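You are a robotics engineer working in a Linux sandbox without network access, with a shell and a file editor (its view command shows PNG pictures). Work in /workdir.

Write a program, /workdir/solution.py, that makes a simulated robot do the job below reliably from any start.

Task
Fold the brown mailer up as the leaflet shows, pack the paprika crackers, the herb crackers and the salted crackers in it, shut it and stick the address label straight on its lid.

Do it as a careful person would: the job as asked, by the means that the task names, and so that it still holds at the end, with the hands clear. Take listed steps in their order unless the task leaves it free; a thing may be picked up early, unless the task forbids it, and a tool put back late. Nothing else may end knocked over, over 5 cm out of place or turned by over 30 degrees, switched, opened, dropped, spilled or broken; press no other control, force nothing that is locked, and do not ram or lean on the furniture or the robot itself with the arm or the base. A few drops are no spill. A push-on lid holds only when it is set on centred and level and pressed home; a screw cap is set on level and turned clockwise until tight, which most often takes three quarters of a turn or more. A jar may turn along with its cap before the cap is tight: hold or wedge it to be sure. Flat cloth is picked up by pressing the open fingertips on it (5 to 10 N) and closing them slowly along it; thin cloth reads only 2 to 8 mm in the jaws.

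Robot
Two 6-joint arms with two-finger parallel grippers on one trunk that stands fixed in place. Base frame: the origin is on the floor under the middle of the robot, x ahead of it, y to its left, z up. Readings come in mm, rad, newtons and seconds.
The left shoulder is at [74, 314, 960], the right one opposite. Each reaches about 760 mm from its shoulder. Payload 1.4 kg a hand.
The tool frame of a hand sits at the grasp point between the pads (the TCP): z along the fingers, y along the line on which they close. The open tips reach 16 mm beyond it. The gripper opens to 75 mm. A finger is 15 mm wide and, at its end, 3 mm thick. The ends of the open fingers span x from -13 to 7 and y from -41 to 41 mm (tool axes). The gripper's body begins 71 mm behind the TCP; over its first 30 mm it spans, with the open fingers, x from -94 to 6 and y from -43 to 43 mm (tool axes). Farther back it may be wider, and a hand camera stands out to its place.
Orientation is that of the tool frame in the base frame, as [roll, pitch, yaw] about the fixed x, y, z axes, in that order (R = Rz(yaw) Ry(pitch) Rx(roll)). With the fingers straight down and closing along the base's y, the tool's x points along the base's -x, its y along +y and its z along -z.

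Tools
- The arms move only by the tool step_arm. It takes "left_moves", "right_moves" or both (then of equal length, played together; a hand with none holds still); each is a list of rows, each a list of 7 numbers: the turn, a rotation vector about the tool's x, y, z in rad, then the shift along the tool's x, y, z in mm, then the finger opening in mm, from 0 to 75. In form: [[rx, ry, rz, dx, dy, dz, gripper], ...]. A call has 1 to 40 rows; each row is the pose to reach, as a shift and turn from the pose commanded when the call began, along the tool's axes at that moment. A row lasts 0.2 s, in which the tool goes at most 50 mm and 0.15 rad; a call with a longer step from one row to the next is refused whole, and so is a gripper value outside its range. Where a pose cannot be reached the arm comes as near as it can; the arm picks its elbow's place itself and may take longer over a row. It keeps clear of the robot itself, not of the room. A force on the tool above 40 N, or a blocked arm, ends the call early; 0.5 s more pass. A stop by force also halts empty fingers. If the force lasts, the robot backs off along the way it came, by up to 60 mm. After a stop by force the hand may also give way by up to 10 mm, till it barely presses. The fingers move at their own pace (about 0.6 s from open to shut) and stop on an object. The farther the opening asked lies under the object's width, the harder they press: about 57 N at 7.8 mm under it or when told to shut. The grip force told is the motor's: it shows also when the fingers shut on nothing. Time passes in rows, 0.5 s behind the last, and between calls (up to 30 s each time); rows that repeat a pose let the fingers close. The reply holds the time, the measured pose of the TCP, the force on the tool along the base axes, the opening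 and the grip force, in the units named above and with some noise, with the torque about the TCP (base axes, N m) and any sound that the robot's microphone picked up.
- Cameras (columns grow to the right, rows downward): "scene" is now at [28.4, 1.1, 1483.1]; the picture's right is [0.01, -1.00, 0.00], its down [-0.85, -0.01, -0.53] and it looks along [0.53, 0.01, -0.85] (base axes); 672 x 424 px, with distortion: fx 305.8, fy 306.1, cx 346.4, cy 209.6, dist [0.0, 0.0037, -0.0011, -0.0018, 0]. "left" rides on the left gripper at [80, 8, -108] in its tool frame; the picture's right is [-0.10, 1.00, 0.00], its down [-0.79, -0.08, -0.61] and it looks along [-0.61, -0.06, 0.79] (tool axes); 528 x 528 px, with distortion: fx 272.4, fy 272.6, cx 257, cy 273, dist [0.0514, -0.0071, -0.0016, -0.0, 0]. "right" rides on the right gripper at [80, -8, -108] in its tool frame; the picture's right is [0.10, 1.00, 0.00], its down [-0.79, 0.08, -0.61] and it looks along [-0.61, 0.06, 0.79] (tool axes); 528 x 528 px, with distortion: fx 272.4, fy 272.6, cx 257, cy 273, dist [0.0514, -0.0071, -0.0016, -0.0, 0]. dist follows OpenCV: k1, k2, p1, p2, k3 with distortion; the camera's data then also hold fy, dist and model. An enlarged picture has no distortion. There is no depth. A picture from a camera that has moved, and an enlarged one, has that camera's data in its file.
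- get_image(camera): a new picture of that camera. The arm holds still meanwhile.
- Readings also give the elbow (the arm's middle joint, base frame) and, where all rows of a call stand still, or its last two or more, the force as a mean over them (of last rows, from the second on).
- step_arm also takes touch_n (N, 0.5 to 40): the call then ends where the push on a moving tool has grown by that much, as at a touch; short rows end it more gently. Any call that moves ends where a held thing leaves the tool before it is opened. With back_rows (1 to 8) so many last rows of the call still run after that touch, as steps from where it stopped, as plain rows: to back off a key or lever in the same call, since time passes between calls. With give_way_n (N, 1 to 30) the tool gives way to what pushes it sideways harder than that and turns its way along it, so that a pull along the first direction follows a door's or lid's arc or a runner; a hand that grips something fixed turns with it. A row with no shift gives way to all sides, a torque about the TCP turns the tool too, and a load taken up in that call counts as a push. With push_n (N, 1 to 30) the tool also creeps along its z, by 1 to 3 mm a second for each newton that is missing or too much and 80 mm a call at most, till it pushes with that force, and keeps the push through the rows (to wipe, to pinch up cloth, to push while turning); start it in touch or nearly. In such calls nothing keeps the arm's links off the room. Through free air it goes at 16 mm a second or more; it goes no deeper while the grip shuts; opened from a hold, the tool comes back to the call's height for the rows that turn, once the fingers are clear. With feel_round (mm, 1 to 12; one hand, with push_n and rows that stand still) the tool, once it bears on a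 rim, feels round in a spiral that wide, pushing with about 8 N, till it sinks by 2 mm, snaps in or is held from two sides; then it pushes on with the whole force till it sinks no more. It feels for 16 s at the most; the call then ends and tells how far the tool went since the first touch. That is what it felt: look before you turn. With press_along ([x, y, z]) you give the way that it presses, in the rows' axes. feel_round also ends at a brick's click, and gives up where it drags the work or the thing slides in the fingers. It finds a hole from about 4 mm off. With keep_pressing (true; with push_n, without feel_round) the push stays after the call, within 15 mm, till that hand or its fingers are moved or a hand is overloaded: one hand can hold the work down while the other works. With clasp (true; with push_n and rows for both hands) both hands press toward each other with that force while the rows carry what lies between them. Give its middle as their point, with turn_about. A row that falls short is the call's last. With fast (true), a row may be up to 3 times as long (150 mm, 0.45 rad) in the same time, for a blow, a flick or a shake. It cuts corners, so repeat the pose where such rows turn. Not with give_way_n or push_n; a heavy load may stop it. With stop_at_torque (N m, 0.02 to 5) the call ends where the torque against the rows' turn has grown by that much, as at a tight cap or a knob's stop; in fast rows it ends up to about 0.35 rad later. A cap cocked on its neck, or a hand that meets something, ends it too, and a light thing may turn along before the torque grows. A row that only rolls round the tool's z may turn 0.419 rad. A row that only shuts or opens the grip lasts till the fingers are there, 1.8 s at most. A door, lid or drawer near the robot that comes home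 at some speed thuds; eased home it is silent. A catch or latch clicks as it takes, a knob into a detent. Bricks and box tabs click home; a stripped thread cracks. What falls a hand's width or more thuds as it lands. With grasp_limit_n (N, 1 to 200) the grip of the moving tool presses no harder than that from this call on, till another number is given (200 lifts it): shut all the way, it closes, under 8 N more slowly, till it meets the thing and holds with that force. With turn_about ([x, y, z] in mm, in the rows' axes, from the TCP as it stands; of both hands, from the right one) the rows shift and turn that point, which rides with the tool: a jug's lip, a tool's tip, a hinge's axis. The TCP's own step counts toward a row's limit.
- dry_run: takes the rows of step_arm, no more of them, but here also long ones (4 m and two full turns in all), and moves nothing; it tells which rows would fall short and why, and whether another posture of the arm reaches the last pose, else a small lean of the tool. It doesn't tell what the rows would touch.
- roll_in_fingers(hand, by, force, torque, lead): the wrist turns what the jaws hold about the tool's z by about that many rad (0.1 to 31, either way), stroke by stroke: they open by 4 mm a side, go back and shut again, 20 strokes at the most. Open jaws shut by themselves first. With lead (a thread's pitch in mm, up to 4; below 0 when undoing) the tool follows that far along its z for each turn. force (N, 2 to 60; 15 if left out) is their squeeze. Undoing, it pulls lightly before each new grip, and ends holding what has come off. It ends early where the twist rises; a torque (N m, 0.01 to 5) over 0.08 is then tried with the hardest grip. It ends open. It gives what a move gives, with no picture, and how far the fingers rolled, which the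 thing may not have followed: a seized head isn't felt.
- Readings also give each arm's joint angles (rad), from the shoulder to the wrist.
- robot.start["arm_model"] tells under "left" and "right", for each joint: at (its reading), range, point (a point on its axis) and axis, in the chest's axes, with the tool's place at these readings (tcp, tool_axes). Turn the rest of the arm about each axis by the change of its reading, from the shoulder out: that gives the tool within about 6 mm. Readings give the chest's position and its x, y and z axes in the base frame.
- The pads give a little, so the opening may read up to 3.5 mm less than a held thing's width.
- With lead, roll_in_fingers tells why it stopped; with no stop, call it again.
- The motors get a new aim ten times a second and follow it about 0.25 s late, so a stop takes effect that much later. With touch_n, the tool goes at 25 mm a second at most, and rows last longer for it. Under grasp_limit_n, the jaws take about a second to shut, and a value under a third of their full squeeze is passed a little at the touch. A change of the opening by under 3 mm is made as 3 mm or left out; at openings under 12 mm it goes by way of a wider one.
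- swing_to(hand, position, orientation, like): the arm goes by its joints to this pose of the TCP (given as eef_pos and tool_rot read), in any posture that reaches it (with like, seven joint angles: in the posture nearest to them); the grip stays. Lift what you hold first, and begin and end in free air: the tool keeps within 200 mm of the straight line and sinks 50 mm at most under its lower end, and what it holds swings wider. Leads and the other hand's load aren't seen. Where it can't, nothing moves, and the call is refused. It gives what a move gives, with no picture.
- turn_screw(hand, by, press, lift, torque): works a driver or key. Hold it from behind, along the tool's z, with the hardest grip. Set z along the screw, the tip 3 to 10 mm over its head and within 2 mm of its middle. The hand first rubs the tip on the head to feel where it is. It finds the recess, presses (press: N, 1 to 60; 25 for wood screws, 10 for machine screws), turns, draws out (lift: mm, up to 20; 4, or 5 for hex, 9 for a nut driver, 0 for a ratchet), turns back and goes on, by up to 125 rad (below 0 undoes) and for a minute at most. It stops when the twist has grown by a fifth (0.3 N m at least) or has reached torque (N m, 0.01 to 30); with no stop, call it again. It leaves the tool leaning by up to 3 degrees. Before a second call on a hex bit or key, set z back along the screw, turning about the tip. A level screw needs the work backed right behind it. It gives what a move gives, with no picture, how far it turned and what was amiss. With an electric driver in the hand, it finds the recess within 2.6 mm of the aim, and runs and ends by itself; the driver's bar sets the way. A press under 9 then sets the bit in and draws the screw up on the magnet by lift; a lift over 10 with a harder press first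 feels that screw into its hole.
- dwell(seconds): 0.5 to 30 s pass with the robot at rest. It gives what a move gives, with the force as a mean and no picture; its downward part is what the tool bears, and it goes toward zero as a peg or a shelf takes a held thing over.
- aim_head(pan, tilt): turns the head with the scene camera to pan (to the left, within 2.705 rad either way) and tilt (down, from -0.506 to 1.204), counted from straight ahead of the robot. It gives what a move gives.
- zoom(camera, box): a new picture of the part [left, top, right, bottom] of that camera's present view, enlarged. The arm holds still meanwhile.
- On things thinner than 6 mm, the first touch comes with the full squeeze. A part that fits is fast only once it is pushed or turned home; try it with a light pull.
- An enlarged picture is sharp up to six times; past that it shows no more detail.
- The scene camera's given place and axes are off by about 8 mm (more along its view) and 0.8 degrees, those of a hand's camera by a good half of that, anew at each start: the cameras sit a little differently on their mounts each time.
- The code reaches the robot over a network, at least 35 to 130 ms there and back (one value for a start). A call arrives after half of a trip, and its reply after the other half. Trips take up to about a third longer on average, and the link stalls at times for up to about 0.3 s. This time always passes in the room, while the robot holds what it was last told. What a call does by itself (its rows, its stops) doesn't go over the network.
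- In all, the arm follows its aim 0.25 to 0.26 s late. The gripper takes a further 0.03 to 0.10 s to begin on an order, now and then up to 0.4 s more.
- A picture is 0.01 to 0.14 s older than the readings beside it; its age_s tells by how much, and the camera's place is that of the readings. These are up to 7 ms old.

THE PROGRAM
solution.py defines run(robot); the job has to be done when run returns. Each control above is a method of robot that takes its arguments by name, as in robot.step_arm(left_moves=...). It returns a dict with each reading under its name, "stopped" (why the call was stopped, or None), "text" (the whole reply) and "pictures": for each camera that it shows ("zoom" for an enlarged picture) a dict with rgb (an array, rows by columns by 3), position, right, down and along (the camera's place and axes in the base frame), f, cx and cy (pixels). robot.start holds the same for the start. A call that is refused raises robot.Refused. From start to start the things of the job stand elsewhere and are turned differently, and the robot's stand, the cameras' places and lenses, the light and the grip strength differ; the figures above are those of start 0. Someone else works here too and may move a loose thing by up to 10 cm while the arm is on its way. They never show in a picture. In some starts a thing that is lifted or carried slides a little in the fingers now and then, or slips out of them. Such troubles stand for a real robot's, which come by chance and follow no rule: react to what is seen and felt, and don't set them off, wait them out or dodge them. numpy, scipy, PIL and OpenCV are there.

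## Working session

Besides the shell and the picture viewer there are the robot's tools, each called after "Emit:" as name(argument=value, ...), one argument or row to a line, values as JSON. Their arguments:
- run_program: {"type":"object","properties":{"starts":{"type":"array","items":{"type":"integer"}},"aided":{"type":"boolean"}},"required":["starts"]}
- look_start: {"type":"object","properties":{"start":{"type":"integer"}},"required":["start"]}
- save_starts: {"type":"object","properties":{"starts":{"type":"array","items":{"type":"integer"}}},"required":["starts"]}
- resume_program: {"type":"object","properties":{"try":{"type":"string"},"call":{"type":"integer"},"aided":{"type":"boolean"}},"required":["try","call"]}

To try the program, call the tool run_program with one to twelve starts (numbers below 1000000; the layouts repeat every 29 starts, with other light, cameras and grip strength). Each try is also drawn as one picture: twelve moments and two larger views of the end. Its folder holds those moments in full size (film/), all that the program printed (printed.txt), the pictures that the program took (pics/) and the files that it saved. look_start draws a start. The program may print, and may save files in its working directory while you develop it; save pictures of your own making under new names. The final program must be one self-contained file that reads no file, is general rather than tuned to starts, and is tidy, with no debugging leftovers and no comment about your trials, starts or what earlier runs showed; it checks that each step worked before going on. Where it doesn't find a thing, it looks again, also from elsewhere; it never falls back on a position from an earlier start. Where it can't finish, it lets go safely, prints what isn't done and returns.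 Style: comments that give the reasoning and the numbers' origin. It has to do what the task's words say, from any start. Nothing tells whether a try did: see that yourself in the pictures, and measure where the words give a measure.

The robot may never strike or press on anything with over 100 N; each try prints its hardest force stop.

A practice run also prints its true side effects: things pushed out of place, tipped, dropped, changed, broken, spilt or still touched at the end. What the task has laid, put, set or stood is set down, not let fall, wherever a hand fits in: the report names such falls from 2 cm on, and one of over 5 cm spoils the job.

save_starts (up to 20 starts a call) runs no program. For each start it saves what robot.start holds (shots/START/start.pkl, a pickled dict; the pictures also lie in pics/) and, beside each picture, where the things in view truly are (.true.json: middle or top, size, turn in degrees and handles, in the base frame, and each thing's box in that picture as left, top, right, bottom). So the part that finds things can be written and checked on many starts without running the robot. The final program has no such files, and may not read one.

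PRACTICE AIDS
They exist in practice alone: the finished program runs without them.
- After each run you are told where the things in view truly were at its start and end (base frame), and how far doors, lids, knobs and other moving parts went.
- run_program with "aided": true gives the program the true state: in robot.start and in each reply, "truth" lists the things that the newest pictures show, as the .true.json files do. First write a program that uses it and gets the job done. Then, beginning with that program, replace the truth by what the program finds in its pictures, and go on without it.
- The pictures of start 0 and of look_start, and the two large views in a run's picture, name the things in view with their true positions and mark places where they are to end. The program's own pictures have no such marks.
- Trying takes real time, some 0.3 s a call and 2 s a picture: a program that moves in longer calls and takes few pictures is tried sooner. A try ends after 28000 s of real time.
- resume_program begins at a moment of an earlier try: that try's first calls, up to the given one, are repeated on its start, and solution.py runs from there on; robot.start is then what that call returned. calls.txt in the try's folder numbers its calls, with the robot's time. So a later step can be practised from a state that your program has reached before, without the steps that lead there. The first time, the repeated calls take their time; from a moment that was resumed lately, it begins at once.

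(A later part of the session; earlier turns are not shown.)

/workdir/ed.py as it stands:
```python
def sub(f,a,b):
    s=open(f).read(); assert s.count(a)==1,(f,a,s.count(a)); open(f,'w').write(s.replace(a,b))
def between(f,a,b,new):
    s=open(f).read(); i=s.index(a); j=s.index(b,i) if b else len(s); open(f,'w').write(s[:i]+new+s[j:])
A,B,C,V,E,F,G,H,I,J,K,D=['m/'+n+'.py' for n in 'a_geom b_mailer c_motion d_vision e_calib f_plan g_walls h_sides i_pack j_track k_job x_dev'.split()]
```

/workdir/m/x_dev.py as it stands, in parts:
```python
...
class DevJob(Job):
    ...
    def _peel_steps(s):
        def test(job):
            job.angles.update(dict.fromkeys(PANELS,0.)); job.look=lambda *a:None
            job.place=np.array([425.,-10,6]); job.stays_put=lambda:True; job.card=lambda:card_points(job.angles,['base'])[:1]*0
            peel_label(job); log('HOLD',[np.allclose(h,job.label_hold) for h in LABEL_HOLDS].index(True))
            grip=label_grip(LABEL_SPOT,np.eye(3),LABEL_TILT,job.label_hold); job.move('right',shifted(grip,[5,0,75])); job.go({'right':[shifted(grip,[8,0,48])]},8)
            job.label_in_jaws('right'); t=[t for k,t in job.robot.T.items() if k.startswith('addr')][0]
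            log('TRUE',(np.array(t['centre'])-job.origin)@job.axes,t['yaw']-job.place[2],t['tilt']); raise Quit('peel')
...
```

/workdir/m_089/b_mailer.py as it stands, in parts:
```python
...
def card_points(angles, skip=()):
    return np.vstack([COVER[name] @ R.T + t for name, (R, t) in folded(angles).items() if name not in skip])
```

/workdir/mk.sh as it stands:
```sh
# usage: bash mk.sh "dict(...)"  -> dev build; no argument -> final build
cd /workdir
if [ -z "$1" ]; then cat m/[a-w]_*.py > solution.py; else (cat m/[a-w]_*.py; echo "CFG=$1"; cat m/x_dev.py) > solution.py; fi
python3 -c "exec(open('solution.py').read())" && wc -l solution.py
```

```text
truly, parts that move: brown mailer right inner wall turns from 90 (shut) to 0 (open) degrees: 0 at the start, 0 to 0 on the way, 0 at the end; brown mailer right front ear turns from 90 (shut) to 0 (open) degrees: -0 at the start, -0 to -0 on the way, -0 at the end; brown mailer right wall top turns from 90 (shut) to 0 (open) degrees: 0 at the start, 0 to 0 on the way, 0 at the end; brown mailer right outer wall turns from 90 (shut) to 0 (open) degrees: -0 at the start, -0 to -0 on the way, -0 at the end; brown mailer left inner wall turns from 90 (shut) to 0 (open) degrees: 0 at the start, 0 to 0 on the way, 0 at the end; brown mailer left wall top turns from 90 (shut) to 0 (open) degrees: 0 at the start, 0 to 0 on the way, 0 at the end; brown mailer left back ear turns from 90 (shut) to 0 (open) degrees: 0 at the start, 0 to 0 on the way, 0 at the end; brown mailer left outer wall turns from 90 (shut) to 0 (open) degrees: -0 at the start, -0 to -0 on the way, -0 at the end
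ution.py", line 2722, in hand_view
    v=DevJob.hv=super().hand_view(hand); s.record('hand',s.state(),v,hand=hand); return v
                                                         ~~~~~~~^^
  File "solution.py", line 2712, in state
    return pickle.loads(pickle.dumps(d))
                        ~~~~~~~~~~~~^^^
AttributeError: Can't get local object '_peel_steps.<locals>.test.<locals>.<lambda>'

start 18: the program ran to its end; ended at 10 s after 8 calls; force stops 0; side effects: none; picture: runs/090_start18/film.png
truly, at the start (base frame, mm): brown mailer middle [408.0, 41.0, 741.0], turned -87.0 degrees; paprika crackers middle [580.0, 267.0, 753.0], turned 7.0 degrees; brown mailer inside top [412.0, 41.0, 743.0], turned -87.0 degrees; herb crackers middle [575.0, 342.0, 753.0], turned 0.0 degrees; salted crackers middle [570.0, 417.0, 753.0], turned 6.0 degrees; address label middle [425.0, -366.0, 815.0], turned -86.0 degrees; brown mailer right front ear middle [331.0, -84.0, 741.0], turned to -0.0 degrees (shut 90.0, open 0.0); brown mailer front wall middle [323.0, 36.0, 741.0], turned to 0.0 degrees (shut 90.0, open 0.0); brown mailer right outer wall middle [416.0, -87.0, 741.0], turned to -0.0 degrees (shut 90.0, open 0.0); brown mailer right wall top middle [418.0, -119.0, 741.0], turned to 0.0 degrees (shut 90.0, open 0.0); brown mailer right inner wall middle [420.0, -151.0, 741.0], turned to 0.0 degrees (shut 90.0, open 0.0); brown mailer left front ear middle [317.0, 155.0, 741.0], turned to -0.0 degrees (shut 90.0, open 0.0); brown mailer right back ear middle [500.0, -74.0, 741.0], turned to 0.0 degrees (shut 90.0, open 0.0); brown mailer back wall middle [494.0, 46.0, 741.0], turned to -0.0 degrees (shut 90.0, open 0.0); brown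 mailer left outer wall middle [401.0, 168.0, 741.0], turned to -0.0 degrees (shut 90.0, open 0.0); brown mailer left wall top middle [399.0, 200.0, 741.0], turned to 0.0 degrees (shut 90.0, open 0.0)
truly, at the end (base frame, mm): brown mailer middle [408.0, 41.0, 741.0], turned -87.0 degrees; paprika crackers middle [580.0, 267.0, 753.0], turned 7.0 degrees; brown mailer inside top [412.0, 41.0, 743.0], turned -87.0 degrees; herb crackers middle [575.0, 342.0, 753.0], turned 0.0 degrees; salted crackers middle [570.0, 417.0, 753.0], turned 6.0 degrees; address label middle [425.0, -366.0, 815.0], turned -86.0 degrees; label feeder middle [468.0, -363.0, 777.0], turned -86.0 degrees; brown mailer right inner wall middle [420.0, -151.0, 741.0], turned to 0.0 degrees (shut 90.0, open 0.0); brown mailer right wall top middle [418.0, -119.0, 741.0], turned to 0.0 degrees (shut 90.0, open 0.0); brown mailer right front ear middle [331.0, -84.0, 741.0], turned to -0.0 degrees (shut 90.0, open 0.0); brown mailer right outer wall middle [416.0, -87.0, 741.0], turned to -0.0 degrees (shut 90.0, open 0.0); brown mailer right back ear middle [500.0, -74.0, 741.0], turned to 0.0 degrees (shut 90.0, open 0.0); brown mailer left inner wall middle [397.0, 232.0, 741.0], turned to 0.0 degrees (shut 90.0, open 0.0); order tray middle [575.0, 342.0, 746.0], turned 4.0 degrees; brown mailer left wall top middle [399.0, 200.0, 741.0], turned to 0.0 degrees (shut 90.0, open 0.0); brown mailer right lid wing middle [585.0, -57.0, 741.0], turned to 0.0 degrees (shut 90.0, open 0.0)
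truly, parts that move: brown mailer right front ear turns from 90 (shut) to 0 (open) degrees: -0 at the start, -0 to -0 on the way, -0 at the end; brown mailer front wall turns from 90 (shut) to 0 (open) degrees: 0 at the start, 0 to 0 on the way, 0 at the end; brown mailer right outer wall turns from 90 (shut) to 0 (open) degrees: -0 at the start, -0 to -0 on the way, -0 at the end; brown mailer right wall top turns from 90 (shut) to 0 (open) degrees: 0 at the start, 0 to 0 on the way, 0 at the end; brown mailer right inner wall turns from 90 (shut) to 0 (open) degrees: 0 at the start, 0 to 0 on the way, 0 at the end; brown mailer left front ear turns from 90 (shut) to 0 (open) degrees: -0 at the start, -0 to -0 on the way, -0 at the end; brown mailer right back ear turns from 90 (shut) to 0 (open) degrees: 0 at the start, 0 to 0 on the way, 0 at the end; brown mailer back wall turns from 90 (shut) to 0 (open) degrees: -0 at the start, -0 to -0 on the way, -0 at the end
ution.py", line 2722, in hand_view
    v=DevJob.hv=super().hand_view(hand); s.record('hand',s.state(),v,hand=hand); return v
                                                         ~~~~~~~^^
  File "solution.py", line 2712, in state
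    return pickle.loads(pickle.dumps(d))
                        ~~~~~~~~~~~~^^^
AttributeError: Can't get local object '_peel_steps.<locals>.test.<locals>.<lambda>'

start 19: the program ran to its end; ended at 11 s after 8 calls; force stops 0; side effects: none; picture: runs/090_start19/film.png
truly, at the start (base frame, mm): brown mailer middle [387.0, -47.0, 741.0], turned -78.0 degrees; paprika crackers middle [621.0, 208.0, 753.0], turned 72.0 degrees; brown mailer inside top [390.0, -46.0, 743.0], turned -78.0 degrees; herb crackers middle [551.0, 235.0, 753.0], turned 65.0 degrees; salted crackers middle [481.0, 262.0, 753.0], turned 71.0 degrees; address label middle [412.0, -481.0, 815.0], turned -75.0 degrees; brown mailer left inner wall middle [346.0, 140.0, 741.0], turned to 0.0 degrees (shut 90.0, open 0.0); brown mailer left wall top middle [353.0, 109.0, 741.0], turned to 0.0 degrees (shut 90.0, open 0.0); brown mailer left outer wall middle [360.0, 78.0, 741.0], turned to -0.0 degrees (shut 90.0, open 0.0); brown mailer left back ear middle [444.0, 88.0, 741.0], turned to 0.0 degrees (shut 90.0, open 0.0); brown mailer left front ear middle [279.0, 52.0, 741.0], turned to -0.0 degrees (shut 90.0, open 0.0); label feeder middle [454.0, -470.0, 777.0], turned -75.0 degrees; order tray middle [551.0, 235.0, 746.0], turned 69.0 degrees; brown mailer left lid wing middle [530.0, 95.0, 741.0], turned to 0.0 degrees (shut 90.0, open 0.0); brown mailer back wall middle [470.0, -29.0, 741.0], turned to -0.0 degrees (shut 90.0, open 0.0); brown mailer front wall middle [303.0, -65.0, 741.0], turned to -0.0 degrees (shut 90.0, open 0.0)
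truly, at the end (base frame, mm): brown mailer middle [387.0, -47.0, 741.0], turned -78.0 degrees; paprika crackers middle [621.0, 208.0, 753.0], turned 72.0 degrees; brown mailer inside top [390.0, -46.0, 743.0], turned -78.0 degrees; herb crackers middle [551.0, 235.0, 753.0], turned 65.0 degrees; salted crackers middle [481.0, 262.0, 753.0], turned 71.0 degrees; address label middle [412.0, -481.0, 815.0], turned -75.0 degrees; label feeder middle [454.0, -470.0, 777.0], turned -75.0 degrees; brown mailer right inner wall middle [427.0, -234.0, 741.0], turned to 0.0 degrees (shut 90.0, open 0.0); brown mailer right wall top middle [420.0, -203.0, 741.0], turned to 0.0 degrees (shut 90.0, open 0.0); brown mailer right front ear middle [329.0, -182.0, 741.0], turned to -0.0 degrees (shut 90.0, open 0.0); brown mailer right outer wall middle [413.0, -172.0, 741.0], turned to -0.0 degrees (shut 90.0, open 0.0); order tray middle [551.0, 235.0, 746.0], turned 69.0 degrees; brown mailer right back ear middle [494.0, -146.0, 741.0], turned to 0.0 degrees (shut 90.0, open 0.0); brown mailer left inner wall middle [346.0, 140.0, 741.0], turned to 0.0 degrees (shut 90.0, open 0.0); brown mailer left wall top middle [353.0, 109.0, 741.0], turned to 0.0 degrees (shut 90.0, open 0.0)
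truly, parts that move: brown mailer left inner wall turns from 90 (shut) to 0 (open) degrees: 0 at the start, 0 to 0 on the way, 0 at the end; brown mailer left wall top turns from 90 (shut) to 0 (open) degrees: 0 at the start, 0 to 0 on the way, 0 at the end; brown mailer left outer wall turns from 90 (shut) to 0 (open) degrees: -0 at the start, -0 to -0 on the way, -0 at the end; brown mailer left back ear turns from 90 (shut) to 0 (open) degrees: 0 at the start, 0 to 0 on the way, 0 at the end; brown mailer left front ear turns from 90 (shut) to 0 (open) degrees: -0 at the start, -0 to -0 on the way, -0 at the end; brown mailer left lid wing turns from 90 (shut) to 0 (open) degrees: 0 at the start, 0 to 0 on the way, 0 at the end; brown mailer back wall turns from 90 (shut) to 0 (open) degrees: -0 at the start, -0 to -0 on the way, -0 at the end; brown mailer front wall turns from 90 (shut) to 0 (open) degrees: -0 at the start, -0 to -0 on the way, -0 at the end
ution.py", line 2722, in hand_view
    v=DevJob.hv=super().hand_view(hand); s.record('hand',s.state(),v,hand=hand); return v
                                                         ~~~~~~~^^
  File "solution.py", line 2712, in state
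    return pickle.loads(pickle.dumps(d))
                        ~~~~~~~~~~~~^^^
AttributeError: Can't get local object '_peel_steps.<locals>.test.<locals>.<lambda>'

start 20: the program ran to its end; ended at 11 s after 8 calls; force stops 0; side effects: none; picture: runs/090_start20/film.png
truly, at the start (base frame, mm): brown mailer middle [415.0, -60.0, 741.0], turned -95.0 degrees; paprika crackers middle [390.0, 270.0, 753.0], turned -87.0 degrees; brown mailer inside top [419.0, -60.0, 743.0], turned -95.0 degrees; herb crackers middle [465.0, 270.0, 753.0], turned -94.0 degrees; salted crackers middle [540.0, 270.0, 753.0], turned -88.0 degrees; address label middle [376.0, -406.0, 815.0], turned -99.0 degrees; brown mailer front wall middle [330.0, -53.0, 741.0], turned to 0.0 degrees (shut 90.0, open 0.0); brown mailer right front ear middle [321.0, -173.0, 741.0], turned to -0.0 degrees (shut 90.0, open 0.0); brown mailer left front ear middle [341.0, 66.0, 741.0], turned to -0.0 degrees (shut 90.0, open 0.0); brown mailer right outer wall middle [404.0, -187.0, 741.0], turned to -0.0 degrees (shut 90.0, open 0.0); brown mailer right wall top middle [401.0, -219.0, 741.0], turned to 0.0 degrees (shut 90.0, open 0.0); brown mailer left outer wall middle [425.0, 67.0, 741.0], turned to -0.0 degrees (shut 90.0, open 0.0); brown mailer right inner wall middle [399.0, -251.0, 741.0], turned to 0.0 degrees (shut 90.0, open 0.0); brown mailer left wall top middle [428.0, 99.0, 741.0], turned to 0.0 degrees (shut 90.0, open 0.0); brown mailer back wall middle [500.0, -67.0, 741.0], turned to -0.0 degrees (shut 90.0, open 0.0); brown mailer right back ear middle [489.0, -186.0, 741.0], turned to 0.0 degrees (shut 90.0, open 0.0)
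truly, at the end (base frame, mm): brown mailer middle [415.0, -60.0, 741.0], turned -95.0 degrees; paprika crackers middle [390.0, 270.0, 753.0], turned -87.0 degrees; brown mailer inside top [419.0, -60.0, 743.0], turned -95.0 degrees; herb crackers middle [465.0, 270.0, 753.0], turned -94.0 degrees; salted crackers middle [540.0, 270.0, 753.0], turned -88.0 degrees; address label middle [376.0, -406.0, 815.0], turned -99.0 degrees; label feeder middle [419.0, -413.0, 777.0], turned -99.0 degrees; brown mailer right inner wall middle [399.0, -251.0, 741.0], turned to 0.0 degrees (shut 90.0, open 0.0); brown mailer right wall top middle [401.0, -219.0, 741.0], turned to 0.0 degrees (shut 90.0, open 0.0); brown mailer right front ear middle [321.0, -173.0, 741.0], turned to -0.0 degrees (shut 90.0, open 0.0); brown mailer right outer wall middle [404.0, -187.0, 741.0], turned to -0.0 degrees (shut 90.0, open 0.0); brown mailer right back ear middle [489.0, -186.0, 741.0], turned to 0.0 degrees (shut 90.0, open 0.0); order tray middle [465.0, 270.0, 746.0], turned -90.0 degrees; brown mailer right lid wing middle [575.0, -182.0, 741.0], turned to 0.0 degrees (shut 90.0, open 0.0); brown mailer front wall middle [330.0, -53.0, 741.0], turned to 0.0 degrees (shut 90.0, open 0.0); brown mailer back wall middle [500.0, -67.0, 741.0], turned to -0.0 degrees (shut 90.0, open 0.0)
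truly, parts that move: brown mailer front wall turns from 90 (shut) to 0 (open) degrees: 0 at the start, 0 to 0 on the way, 0 at the end; brown mailer right front ear turns from 90 (shut) to 0 (open) degrees: -0 at the start, -0 to -0 on the way, -0 at the end; brown mailer left front ear turns from 90 (shut) to 0 (open) degrees: -0 at the start, -0 to -0 on the way, -0 at the end; brown mailer right outer wall turns from 90 (shut) to 0 (open) degrees: -0 at the start, -0 to -0 on the way, -0 at the end; brown mailer right wall top turns from 90 (shut) to 0 (open) degrees: 0 at the start, 0 to 0 on the way, 0 at the end; brown mailer left outer wall turns from 90 (shut) to 0 (open) degrees: -0 at the start, -0 to -0 on the way, -0 at the end; brown mailer right inner wall turns from 90 (shut) to 0 (open) degrees: 0 at the start, 0 to 0 on the way, 0 at the end; brown mailer left wall top turns from 90 (shut) to 0 (open) degrees: 0 at the start, 0 to 0 on the way, 0 at the end
ution.py", line 2722, in hand_view
    v=DevJob.hv=super().hand_view(hand); s.record('hand',s.state(),v,hand=hand); return v
                                                         ~~~~~~~^^
  File "solution.py", line 2712, in state
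    return pickle.loads(pickle.dumps(d))
                        ~~~~~~~~~~~~^^^
AttributeError: Can't get local object '_peel_steps.<locals>.test.<locals>.<lambda>'

start 21: the program ran to its end; ended at 12 s after 9 calls; force stops 0; side effects: none; picture: runs/090_start21/film.png
truly, at the start (base frame, mm): brown mailer middle [477.0, 36.0, 741.0], turned -97.0 degrees; paprika crackers middle [695.0, 322.0, 753.0], turned 80.0 degrees; brown mailer inside top [481.0, 36.0, 743.0], turned -97.0 degrees; herb crackers middle [621.0, 338.0, 753.0], turned 73.0 degrees; salted crackers middle [548.0, 354.0, 753.0], turned 79.0 degrees; address label middle [469.0, -372.0, 815.0], turned -86.0 degrees; brown mailer right front ear middle [379.0, -72.0, 741.0], turned to -0.0 degrees (shut 90.0, open 0.0); brown mailer front wall middle [393.0, 47.0, 741.0], turned to 0.0 degrees (shut 90.0, open 0.0); brown mailer right outer wall middle [461.0, -90.0, 741.0], turned to -0.0 degrees (shut 90.0, open 0.0); brown mailer right wall top middle [457.0, -122.0, 741.0], turned to 0.0 degrees (shut 90.0, open 0.0); brown mailer right inner wall middle [453.0, -154.0, 741.0], turned to 0.0 degrees (shut 90.0, open 0.0); brown mailer left front ear middle [409.0, 166.0, 741.0], turned to -0.0 degrees (shut 90.0, open 0.0); brown mailer right back ear middle [546.0, -93.0, 741.0], turned to 0.0 degrees (shut 90.0, open 0.0); brown mailer back wall middle [562.0, 26.0, 741.0], turned to -0.0 degrees (shut 90.0, open 0.0); brown mailer left outer wall middle [493.0, 163.0, 741.0], turned to -0.0 degrees (shut 90.0, open 0.0); brown mailer left wall top middle [497.0, 195.0, 741.0], turned to 0.0 degrees (shut 90.0, open 0.0)
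truly, at the end (base frame, mm): brown mailer middle [477.0, 36.0, 741.0], turned -97.0 degrees; paprika crackers middle [695.0, 322.0, 753.0], turned 80.0 degrees; brown mailer inside top [481.0, 36.0, 743.0], turned -97.0 degrees; herb crackers middle [621.0, 338.0, 753.0], turned 73.0 degrees; salted crackers middle [548.0, 354.0, 753.0], turned 79.0 degrees; address label middle [469.0, -372.0, 815.0], turned -86.0 degrees; label feeder middle [512.0, -369.0, 777.0], turned -86.0 degrees; brown mailer right inner wall middle [453.0, -154.0, 741.0], turned to 0.0 degrees (shut 90.0, open 0.0); brown mailer right wall top middle [457.0, -122.0, 741.0], turned to 0.0 degrees (shut 90.0, open 0.0); brown mailer right outer wall middle [461.0, -90.0, 741.0], turned to -0.0 degrees (shut 90.0, open 0.0); brown mailer right front ear middle [379.0, -72.0, 741.0], turned to -0.0 degrees (shut 90.0, open 0.0); brown mailer right back ear middle [546.0, -93.0, 741.0], turned to 0.0 degrees (shut 90.0, open 0.0); brown mailer right lid wing middle [633.0, -93.0, 741.0], turned to 0.0 degrees (shut 90.0, open 0.0); brown mailer left inner wall middle [501.0, 226.0, 741.0], turned to 0.0 degrees (shut 90.0, open 0.0); brown mailer left wall top middle [497.0, 195.0, 741.0], turned to 0.0 degrees (shut 90.0, open 0.0); brown mailer left front ear middle [409.0, 166.0, 741.0], turned to -0.0 degrees (shut 90.0, open 0.0)
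truly, parts that move: brown mailer right front ear turns from 90 (shut) to 0 (open) degrees: -0 at the start, -0 to -0 on the way, -0 at the end; brown mailer front wall turns from 90 (shut) to 0 (open) degrees: 0 at the start, 0 to 0 on the way, 0 at the end; brown mailer right outer wall turns from 90 (shut) to 0 (open) degrees: -0 at the start, -0 to -0 on the way, -0 at the end; brown mailer right wall top turns from 90 (shut) to 0 (open) degrees: 0 at the start, 0 to 0 on the way, 0 at the end; brown mailer right inner wall turns from 90 (shut) to 0 (open) degrees: 0 at the start, 0 to 0 on the way, 0 at the end; brown mailer left front ear turns from 90 (shut) to 0 (open) degrees: -0 at the start, -0 to -0 on the way, -0 at the end; brown mailer right back ear turns from 90 (shut) to 0 (open) degrees: 0 at the start, 0 to 0 on the way, 0 at the end; brown mailer back wall turns from 90 (shut) to 0 (open) degrees: -0 at the start, -0 to -0 on the way, -0 at the end
ution.py", line 2722, in hand_view
    v=DevJob.hv=super().hand_view(hand); s.record('hand',s.state(),v,hand=hand); return v
                                                         ~~~~~~~^^
  File "solution.py", line 2712, in state
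    return pickle.loads(pickle.dumps(d))
                        ~~~~~~~~~~~~^^^
AttributeError: Can't get local object '_peel_steps.<locals>.test.<locals>.<lambda>'

start 22: the program ran to its end; ended at 10 s after 8 calls; force stops 0; side effects: none; picture: runs/090_start22/film.png
truly, at the start (base frame, mm): brown mailer middle [471.0, -16.0, 741.0], turned -77.0 degrees; paprika crackers middle [552.0, 314.0, 753.0], turned 92.0 degrees; brown mailer inside top [475.0, -15.0, 743.0], turned -77.0 degrees; herb crackers middle [477.0, 315.0, 753.0], turned 85.0 degrees; salted crackers middle [402.0, 317.0, 753.0], turned 91.0 degrees; address label middle [492.0, -400.0, 815.0], turned -90.0 degrees; brown mailer left inner wall middle [427.0, 171.0, 741.0], turned to 0.0 degrees (shut 90.0, open 0.0); brown mailer left wall top middle [434.0, 140.0, 741.0], turned to 0.0 degrees (shut 90.0, open 0.0); brown mailer left front ear middle [362.0, 81.0, 741.0], turned to -0.0 degrees (shut 90.0, open 0.0); brown mailer front wall middle [388.0, -35.0, 741.0], turned to 0.0 degrees (shut 90.0, open 0.0); brown mailer left outer wall middle [442.0, 108.0, 741.0], turned to -0.0 degrees (shut 90.0, open 0.0); brown mailer right front ear middle [417.0, -152.0, 741.0], turned to -0.0 degrees (shut 90.0, open 0.0); order tray middle [477.0, 315.0, 746.0], turned 89.0 degrees; brown mailer left back ear middle [526.0, 120.0, 741.0], turned to 0.0 degrees (shut 90.0, open 0.0); brown mailer right outer wall middle [500.0, -140.0, 741.0], turned to -0.0 degrees (shut 90.0, open 0.0); brown mailer right wall top middle [508.0, -171.0, 741.0], turned to 0.0 degrees (shut 90.0, open 0.0)
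truly, at the end (base frame, mm): brown mailer middle [471.0, -16.0, 741.0], turned -77.0 degrees; paprika crackers middle [552.0, 314.0, 753.0], turned 92.0 degrees; brown mailer inside top [475.0, -15.0, 743.0], turned -77.0 degrees; herb crackers middle [477.0, 315.0, 753.0], turned 85.0 degrees; salted crackers middle [402.0, 317.0, 753.0], turned 91.0 degrees; address label middle [492.0, -400.0, 815.0], turned -90.0 degrees; label feeder middle [535.0, -400.0, 777.0], turned -90.0 degrees; brown mailer right inner wall middle [515.0, -202.0, 741.0], turned to 0.0 degrees (shut 90.0, open 0.0); brown mailer right front ear middle [417.0, -152.0, 741.0], turned to -0.0 degrees (shut 90.0, open 0.0); brown mailer right wall top middle [508.0, -171.0, 741.0], turned to 0.0 degrees (shut 90.0, open 0.0); brown mailer right outer wall middle [500.0, -140.0, 741.0], turned to -0.0 degrees (shut 90.0, open 0.0); brown mailer right back ear middle [581.0, -113.0, 741.0], turned to 0.0 degrees (shut 90.0, open 0.0); order tray middle [477.0, 315.0, 746.0], turned 89.0 degrees; brown mailer front wall middle [388.0, -35.0, 741.0], turned to 0.0 degrees (shut 90.0, open 0.0); brown mailer right lid wing middle [662.0, -82.0, 741.0], turned to 0.0 degrees (shut 90.0, open 0.0); brown mailer left inner wall middle [427.0, 171.0, 741.0], turned to 0.0 degrees (shut 90.0, open 0.0)
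truly, parts that move: brown mailer left inner wall turns from 90 (shut) to 0 (open) degrees: 0 at the start, 0 to 0 on the way, 0 at the end; brown mailer left wall top turns from 90 (shut) to 0 (open) degrees: 0 at the start, 0 to 0 on the way, 0 at the end; brown mailer left front ear turns from 90 (shut) to 0 (open) degrees: -0 at the start, -0 to -0 on the way, -0 at the end; brown mailer front wall turns from 90 (shut) to 0 (open) degrees: 0 at the start, 0 to 0 on the way, 0 at the end; brown mailer left outer wall turns from 90 (shut) to 0 (open) degrees: -0 at the start, -0 to -0 on the way, -0 at the end; brown mailer right front ear turns from 90 (shut) to 0 (open) degrees: -0 at the start, -0 to -0 on the way, -0 at the end; brown mailer left back ear turns from 90 (shut) to 0 (open) degrees: 0 at the start, 0 to 0 on the way, 0 at the end; brown mailer right outer wall turns from 90 (shut) to 0 (open) degrees: -0 at the start, -0 to -0 on the way, -0 at the end
ution.py", line 2722, in hand_view
    v=DevJob.hv=super().hand_view(hand); s.record('hand',s.state(),v,hand=hand); return v
                                                         ~~~~~~~^^
  File "solution.py", line 2712, in state
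    return pickle.loads(pickle.dumps(d))
                        ~~~~~~~~~~~~^^^
AttributeError: Can't get local object '_peel_steps.<locals>.test.<locals>.<lambda>'

start 23: the program ran to its end; ended at 10 s after 8 calls; force stops 0; side effects: none; picture: runs/090_start23/film.png
truly, at the start (base frame, mm): brown mailer middle [425.0, -49.0, 741.0], turned -92.0 degrees; paprika crackers middle [384.0, 280.0, 753.0], turned -86.0 degrees; brown mailer inside top [429.0, -49.0, 743.0], turned -92.0 degrees; herb crackers middle [459.0, 282.0, 753.0], turned -93.0 degrees; salted crackers middle [534.0, 283.0, 753.0], turned -87.0 degrees; address label middle [405.0, -407.0, 815.0], turned -100.0 degrees; brown mailer left inner wall middle [431.0, 142.0, 741.0], turned to 0.0 degrees (shut 90.0, open 0.0); brown mailer left front ear middle [345.0, 73.0, 741.0], turned to -0.0 degrees (shut 90.0, open 0.0); brown mailer left wall top middle [430.0, 111.0, 741.0], turned to 0.0 degrees (shut 90.0, open 0.0); order tray middle [459.0, 282.0, 746.0], turned -89.0 degrees; brown mailer left outer wall middle [429.0, 78.0, 741.0], turned to -0.0 degrees (shut 90.0, open 0.0); label feeder middle [447.0, -414.0, 777.0], turned -100.0 degrees; brown mailer left back ear middle [513.0, 68.0, 741.0], turned to 0.0 degrees (shut 90.0, open 0.0); brown mailer front wall middle [340.0, -47.0, 741.0], turned to 0.0 degrees (shut 90.0, open 0.0); brown mailer right inner wall middle [419.0, -241.0, 741.0], turned to 0.0 degrees (shut 90.0, open 0.0); brown mailer right wall top middle [420.0, -209.0, 741.0], turned to 0.0 degrees (shut 90.0, open 0.0)
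truly, at the end (base frame, mm): brown mailer middle [425.0, -49.0, 741.0], turned -92.0 degrees; paprika crackers middle [384.0, 280.0, 753.0], turned -86.0 degrees; brown mailer inside top [429.0, -49.0, 743.0], turned -92.0 degrees; herb crackers middle [459.0, 282.0, 753.0], turned -93.0 degrees; salted crackers middle [534.0, 283.0, 753.0], turned -87.0 degrees; address label middle [405.0, -407.0, 815.0], turned -100.0 degrees; label feeder middle [447.0, -414.0, 777.0], turned -100.0 degrees; brown mailer right inner wall middle [419.0, -241.0, 741.0], turned to 0.0 degrees (shut 90.0, open 0.0); brown mailer right wall top middle [420.0, -209.0, 741.0], turned to 0.0 degrees (shut 90.0, open 0.0); brown mailer right front ear middle [337.0, -166.0, 741.0], turned to -0.0 degrees (shut 90.0, open 0.0); brown mailer right outer wall middle [421.0, -177.0, 741.0], turned to -0.0 degrees (shut 90.0, open 0.0); brown mailer right back ear middle [506.0, -172.0, 741.0], turned to 0.0 degrees (shut 90.0, open 0.0); brown mailer front wall middle [340.0, -47.0, 741.0], turned to 0.0 degrees (shut 90.0, open 0.0); brown mailer right lid wing middle [592.0, -163.0, 741.0], turned to 0.0 degrees (shut 90.0, open 0.0); order tray middle [459.0, 282.0, 746.0], turned -89.0 degrees; brown mailer back wall middle [511.0, -52.0, 741.0], turned to -0.0 degrees (shut 90.0, open 0.0)
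truly, parts that move: brown mailer left inner wall turns from 90 (shut) to 0 (open) degrees: 0 at the start, 0 to 0 on the way, 0 at the end; brown mailer left front ear turns from 90 (shut) to 0 (open) degrees: -0 at the start, -0 to -0 on the way, -0 at the end; brown mailer left wall top turns from 90 (shut) to 0 (open) degrees: 0 at the start, 0 to 0 on the way, 0 at the end; brown mailer left outer wall turns from 90 (shut) to 0 (open) degrees: -0 at the start, -0 to -0 on the way, -0 at the end; brown mailer left back ear turns from 90 (shut) to 0 (open) degrees: 0 at the start, 0 to 0 on the way, 0 at the end; brown mailer front wall turns from 90 (shut) to 0 (open) degrees: 0 at the start, 0 to 0 on the way, 0 at the end; brown mailer right inner wall turns from 90 (shut) to 0 (open) degrees: 0 at the start, 0 to 0 on the way, 0 at the end; brown mailer right wall top turns from 90 (shut) to 0 (open) degrees: 0 at the start, 0 to 0 on the way, 0 at the end
ution.py", line 2722, in hand_view
    v=DevJob.hv=super().hand_view(hand); s.record('hand',s.state(),v,hand=hand); return v
                                                         ~~~~~~~^^
  File "solution.py", line 2712, in state
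    return pickle.loads(pickle.dumps(d))
                        ~~~~~~~~~~~~^^^
AttributeError: Can't get local object '_peel_steps.<locals>.test.<locals>.<lambda>'

start 24: the program ran to its end; ended at 11 s after 8 calls; force stops 0; side effects: none; picture: runs/090_start24/film.png
truly, at the start (base frame, mm): brown mailer middle [478.0, -14.0, 741.0], turned -84.0 degrees; paprika crackers middle [440.0, 320.0, 753.0], turned -87.0 degrees; brown mailer inside top [482.0, -14.0, 743.0], turned -84.0 degrees; herb crackers middle [515.0, 320.0, 753.0], turned -94.0 degrees; salted crackers middle [590.0, 320.0, 753.0], turned -88.0 degrees; address label middle [445.0, -369.0, 815.0], turned -86.0 degrees; brown mailer right front ear middle [406.0, -142.0, 741.0], turned to -0.0 degrees (shut 90.0, open 0.0); brown mailer front wall middle [394.0, -23.0, 741.0], turned to 0.0 degrees (shut 90.0, open 0.0); brown mailer right outer wall middle [491.0, -141.0, 741.0], turned to -0.0 degrees (shut 90.0, open 0.0); brown mailer right wall top middle [494.0, -173.0, 741.0], turned to 0.0 degrees (shut 90.0, open 0.0); brown mailer right inner wall middle [497.0, -205.0, 741.0], turned to 0.0 degrees (shut 90.0, open 0.0); brown mailer left front ear middle [383.0, 97.0, 741.0], turned to -0.0 degrees (shut 90.0, open 0.0); brown mailer right back ear middle [574.0, -125.0, 741.0], turned to 0.0 degrees (shut 90.0, open 0.0); brown mailer left outer wall middle [466.0, 113.0, 741.0], turned to -0.0 degrees (shut 90.0, open 0.0); brown mailer back wall middle [564.0, -6.0, 741.0], turned to -0.0 degrees (shut 90.0, open 0.0); label feeder middle [488.0, -366.0, 777.0], turned -86.0 degrees
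truly, at the end (base frame, mm): brown mailer middle [478.0, -14.0, 741.0], turned -84.0 degrees; paprika crackers middle [440.0, 320.0, 753.0], turned -87.0 degrees; brown mailer inside top [482.0, -14.0, 743.0], turned -84.0 degrees; herb crackers middle [515.0, 320.0, 753.0], turned -94.0 degrees; salted crackers middle [590.0, 320.0, 753.0], turned -88.0 degrees; address label middle [445.0, -369.0, 815.0], turned -86.0 degrees; label feeder middle [488.0, -366.0, 777.0], turned -86.0 degrees; brown mailer right inner wall middle [497.0, -205.0, 741.0], turned to 0.0 degrees (shut 90.0, open 0.0); brown mailer right front ear middle [406.0, -142.0, 741.0], turned to -0.0 degrees (shut 90.0, open 0.0); brown mailer right wall top middle [494.0, -173.0, 741.0], turned to 0.0 degrees (shut 90.0, open 0.0); brown mailer right outer wall middle [491.0, -141.0, 741.0], turned to -0.0 degrees (shut 90.0, open 0.0); brown mailer right back ear middle [574.0, -125.0, 741.0], turned to 0.0 degrees (shut 90.0, open 0.0); brown mailer front wall middle [394.0, -23.0, 741.0], turned to 0.0 degrees (shut 90.0, open 0.0); order tray middle [515.0, 320.0, 746.0], turned -90.0 degrees; brown mailer right lid wing middle [659.0, -105.0, 741.0], turned to 0.0 degrees (shut 90.0, open 0.0); brown mailer back wall middle [564.0, -6.0, 741.0], turned to -0.0 degrees (shut 90.0, open 0.0)
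truly, parts that move: brown mailer right front ear turns from 90 (shut) to 0 (open) degrees: -0 at the start, -0 to -0 on the way, -0 at the end; brown mailer front wall turns from 90 (shut) to 0 (open) degrees: 0 at the start, 0 to 0 on the way, 0 at the end; brown mailer right outer wall turns from 90 (shut) to 0 (open) degrees: -0 at the start, -0 to -0 on the way, -0 at the end; brown mailer right wall top turns from 90 (shut) to 0 (open) degrees: 0 at the start, 0 to 0 on the way, 0 at the end; brown mailer right inner wall turns from 90 (shut) to 0 (open) degrees: 0 at the start, 0 to 0 on the way, 0 at the end; brown mailer left front ear turns from 90 (shut) to 0 (open) degrees: -0 at the start, -0 to -0 on the way, -0 at the end; brown mailer right back ear turns from 90 (shut) to 0 (open) degrees: 0 at the start, 0 to 0 on the way, 0 at the end; brown mailer left outer wall turns from 90 (shut) to 0 (open) degrees: -0 at the start, -0 to -0 on the way, -0 at the end
ution.py", line 2722, in hand_view
    v=DevJob.hv=super().hand_view(hand); s.record('hand',s.state(),v,hand=hand); return v
                                                         ~~~~~~~^^
  File "solution.py", line 2712, in state
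    return pickle.loads(pickle.dumps(d))
                        ~~~~~~~~~~~~^^^
AttributeError: Can't get local object '_peel_steps.<locals>.test.<locals>.<lambda>'

start 25: the program ran to its end; ended at 11 s after 8 calls; force stops 0; side effects: none; picture: runs/090_start25/film.png
truly, at the start (base frame, mm): brown mailer middle [405.0, -10.0, 741.0], turned -77.0 degrees; paprika crackers middle [414.0, 355.0, 753.0], turned -84.0 degrees; brown mailer inside top [409.0, -9.0, 743.0], turned -77.0 degrees; herb crackers middle [489.0, 358.0, 753.0], turned -91.0 degrees; salted crackers middle [563.0, 362.0, 753.0], turned -85.0 degrees; address label middle [434.0, -369.0, 815.0], turned -89.0 degrees; label feeder middle [477.0, -368.0, 777.0], turned -89.0 degrees; brown mailer right inner wall middle [449.0, -196.0, 741.0], turned to 0.0 degrees (shut 90.0, open 0.0); brown mailer right front ear middle [350.0, -145.0, 741.0], turned to -0.0 degrees (shut 90.0, open 0.0); brown mailer right wall top middle [441.0, -165.0, 741.0], turned to 0.0 degrees (shut 90.0, open 0.0); order tray middle [489.0, 358.0, 746.0], turned -87.0 degrees; brown mailer right outer wall middle [434.0, -134.0, 741.0], turned to -0.0 degrees (shut 90.0, open 0.0); brown mailer left inner wall middle [362.0, 177.0, 741.0], turned to 0.0 degrees (shut 90.0, open 0.0); spice jar middle [370.0, -573.0, 1340.0], turned 168.0 degrees; brown mailer right back ear middle [514.0, -107.0, 741.0], turned to 0.0 degrees (shut 90.0, open 0.0); brown mailer left wall top middle [369.0, 146.0, 741.0], turned to 0.0 degrees (shut 90.0, open 0.0)
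truly, at the end (base frame, mm): brown mailer middle [405.0, -10.0, 741.0], turned -77.0 degrees; paprika crackers middle [414.0, 355.0, 753.0], turned -84.0 degrees; brown mailer inside top [409.0, -9.0, 743.0], turned -77.0 degrees; herb crackers middle [489.0, 358.0, 753.0], turned -91.0 degrees; salted crackers middle [563.0, 362.0, 753.0], turned -85.0 degrees; address label middle [434.0, -369.0, 815.0], turned -89.0 degrees; label feeder middle [477.0, -368.0, 777.0], turned -89.0 degrees; brown mailer right inner wall middle [449.0, -196.0, 741.0], turned to 0.0 degrees (shut 90.0, open 0.0); brown mailer right wall top middle [441.0, -165.0, 741.0], turned to 0.0 degrees (shut 90.0, open 0.0); brown mailer right front ear middle [350.0, -145.0, 741.0], turned to -0.0 degrees (shut 90.0, open 0.0); brown mailer right outer wall middle [434.0, -134.0, 741.0], turned to -0.0 degrees (shut 90.0, open 0.0); brown mailer right back ear middle [514.0, -107.0, 741.0], turned to 0.0 degrees (shut 90.0, open 0.0); brown mailer front wall middle [322.0, -29.0, 741.0], turned to 0.0 degrees (shut 90.0, open 0.0); order tray middle [489.0, 358.0, 746.0], turned -87.0 degrees; brown mailer right lid wing middle [596.0, -77.0, 741.0], turned to 0.0 degrees (shut 90.0, open 0.0); brown mailer back wall middle [489.0, 10.0, 741.0], turned to -0.0 degrees (shut 90.0, open 0.0)
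truly, parts that move: brown mailer right inner wall turns from 90 (shut) to 0 (open) degrees: 0 at the start, 0 to 0 on the way, 0 at the end; brown mailer right front ear turns from 90 (shut) to 0 (open) degrees: -0 at the start, -0 to -0 on the way, -0 at the end; brown mailer right wall top turns from 90 (shut) to 0 (open) degrees: 0 at the start, 0 to 0 on the way, 0 at the end; brown mailer right outer wall turns from 90 (shut) to 0 (open) degrees: -0 at the start, -0 to -0 on the way, -0 at the end; brown mailer left inner wall turns from 90 (shut) to 0 (open) degrees: 0 at the start, 0 to 0 on the way, 0 at the end; brown mailer right back ear turns from 90 (shut) to 0 (open) degrees: 0 at the start, 0 to 0 on the way, 0 at the end; brown mailer left wall top turns from 90 (shut) to 0 (open) degrees: 0 at the start, 0 to 0 on the way, 0 at the end; brown mailer left back ear turns from 90 (shut) to 0 (open) degrees: 0 at the start, 0 to 0 on the way, 0 at the end
ution.py", line 2722, in hand_view
    v=DevJob.hv=super().hand_view(hand); s.record('hand',s.state(),v,hand=hand); return v
                                                         ~~~~~~~^^
  File "solution.py", line 2712, in state
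    return pickle.loads(pickle.dumps(d))
                        ~~~~~~~~~~~~^^^
AttributeError: Can't get local object '_peel_steps.<locals>.test.<locals>.<lambda>'

start 26: the program ran to its end; ended at 10 s after 8 calls; force stops 0; side effects: none; picture: runs/090_start26/film.png
truly, at the start (base frame, mm): brown mailer middle [424.0, 61.0, 741.0], turned -83.0 degrees; paprika crackers middle [524.0, 407.0, 753.0], turned 104.0 degrees; brown mailer inside top [428.0, 62.0, 743.0], turned -83.0 degrees; herb crackers middle [451.0, 392.0, 753.0], turned 97.0 degrees; salted crackers middle [377.0, 377.0, 753.0], turned 103.0 degrees; address label middle [404.0, -306.0, 815.0], turned -102.0 degrees; label feeder middle [446.0, -315.0, 777.0], turned -102.0 degrees; brown mailer right inner wall middle [449.0, -129.0, 741.0], turned to 0.0 degrees (shut 90.0, open 0.0); order tray middle [451.0, 392.0, 746.0], turned 101.0 degrees; brown mailer right wall top middle [444.0, -97.0, 741.0], turned to 0.0 degrees (shut 90.0, open 0.0); brown mailer right front ear middle [356.0, -68.0, 741.0], turned to -0.0 degrees (shut 90.0, open 0.0); brown mailer right outer wall middle [440.0, -65.0, 741.0], turned to -0.0 degrees (shut 90.0, open 0.0); brown mailer left inner wall middle [399.0, 252.0, 741.0], turned to 0.0 degrees (shut 90.0, open 0.0); brown mailer left wall top middle [403.0, 220.0, 741.0], turned to 0.0 degrees (shut 90.0, open 0.0); brown mailer left front ear middle [325.0, 169.0, 741.0], turned to -0.0 degrees (shut 90.0, open 0.0)
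truly, at the end (base frame, mm): brown mailer middle [424.0, 61.0, 741.0], turned -83.0 degrees; paprika crackers middle [524.0, 407.0, 753.0], turned 104.0 degrees; brown mailer inside top [428.0, 62.0, 743.0], turned -83.0 degrees; herb crackers middle [451.0, 392.0, 753.0], turned 97.0 degrees; salted crackers middle [377.0, 377.0, 753.0], turned 103.0 degrees; address label middle [404.0, -306.0, 815.0], turned -102.0 degrees; label feeder middle [446.0, -315.0, 777.0], turned -102.0 degrees; brown mailer right inner wall middle [449.0, -129.0, 741.0], turned to 0.0 degrees (shut 90.0, open 0.0); brown mailer right front ear middle [356.0, -68.0, 741.0], turned to -0.0 degrees (shut 90.0, open 0.0); brown mailer right wall top middle [444.0, -97.0, 741.0], turned to 0.0 degrees (shut 90.0, open 0.0); brown mailer right outer wall middle [440.0, -65.0, 741.0], turned to -0.0 degrees (shut 90.0, open 0.0); brown mailer right back ear middle [523.0, -46.0, 741.0], turned to 0.0 degrees (shut 90.0, open 0.0); brown mailer front wall middle [339.0, 50.0, 741.0], turned to 0.0 degrees (shut 90.0, open 0.0); order tray middle [451.0, 392.0, 746.0], turned 101.0 degrees; brown mailer left inner wall middle [399.0, 252.0, 741.0], turned to 0.0 degrees (shut 90.0, open 0.0); brown mailer left wall top middle [403.0, 220.0, 741.0], turned to 0.0 degrees (shut 90.0, open 0.0)
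truly, parts that move: brown mailer right inner wall turns from 90 (shut) to 0 (open) degrees: 0 at the start, 0 to 0 on the way, 0 at the end; brown mailer right wall top turns from 90 (shut) to 0 (open) degrees: 0 at the start, 0 to 0 on the way, 0 at the end; brown mailer right front ear turns from 90 (shut) to 0 (open) degrees: -0 at the start, -0 to -0 on the way, -0 at the end; brown mailer right outer wall turns from 90 (shut) to 0 (open) degrees: -0 at the start, -0 to -0 on the way, -0 at the end; brown mailer left inner wall turns from 90 (shut) to 0 (open) degrees: 0 at the start, 0 to 0 on the way, 0 at the end; brown mailer left wall top turns from 90 (shut) to 0 (open) degrees: 0 at the start, 0 to 0 on the way, 0 at the end; brown mailer left front ear turns from 90 (shut) to 0 (open) degrees: -0 at the start, -0 to -0 on the way, -0 at the end; brown mailer left outer wall turns from 90 (shut) to 0 (open) degrees: -0 at the start, -0 to -0 on the way, -0 at the end
ution.py", line 2722, in hand_view
    v=DevJob.hv=super().hand_view(hand); s.record('hand',s.state(),v,hand=hand); return v
                                                         ~~~~~~~^^
  File "solution.py", line 2712, in state
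    return pickle.loads(pickle.dumps(d))
                        ~~~~~~~~~~~~^^^
AttributeError: Can't get local object '_peel_steps.<locals>.test.<locals>.<lambda>'
```

```bash
cd /workdir; python3 - <<'E'
from ed import *
sub(D,"job.look=lambda *a:None","DevJob.look=lambda *a:None")
sub(D,"job.stays_put=lambda:True; job.card=lambda:card_points(job.angles,['base'])[:1]*0","DevJob.stays_put=lambda s:True; DevJob.card=lambda s:np.zeros((1,3))")
E
bash mk.sh "dict(peel=1,cache=1,troubles=1,tries=2)"
```

```text
2816 solution.py
```

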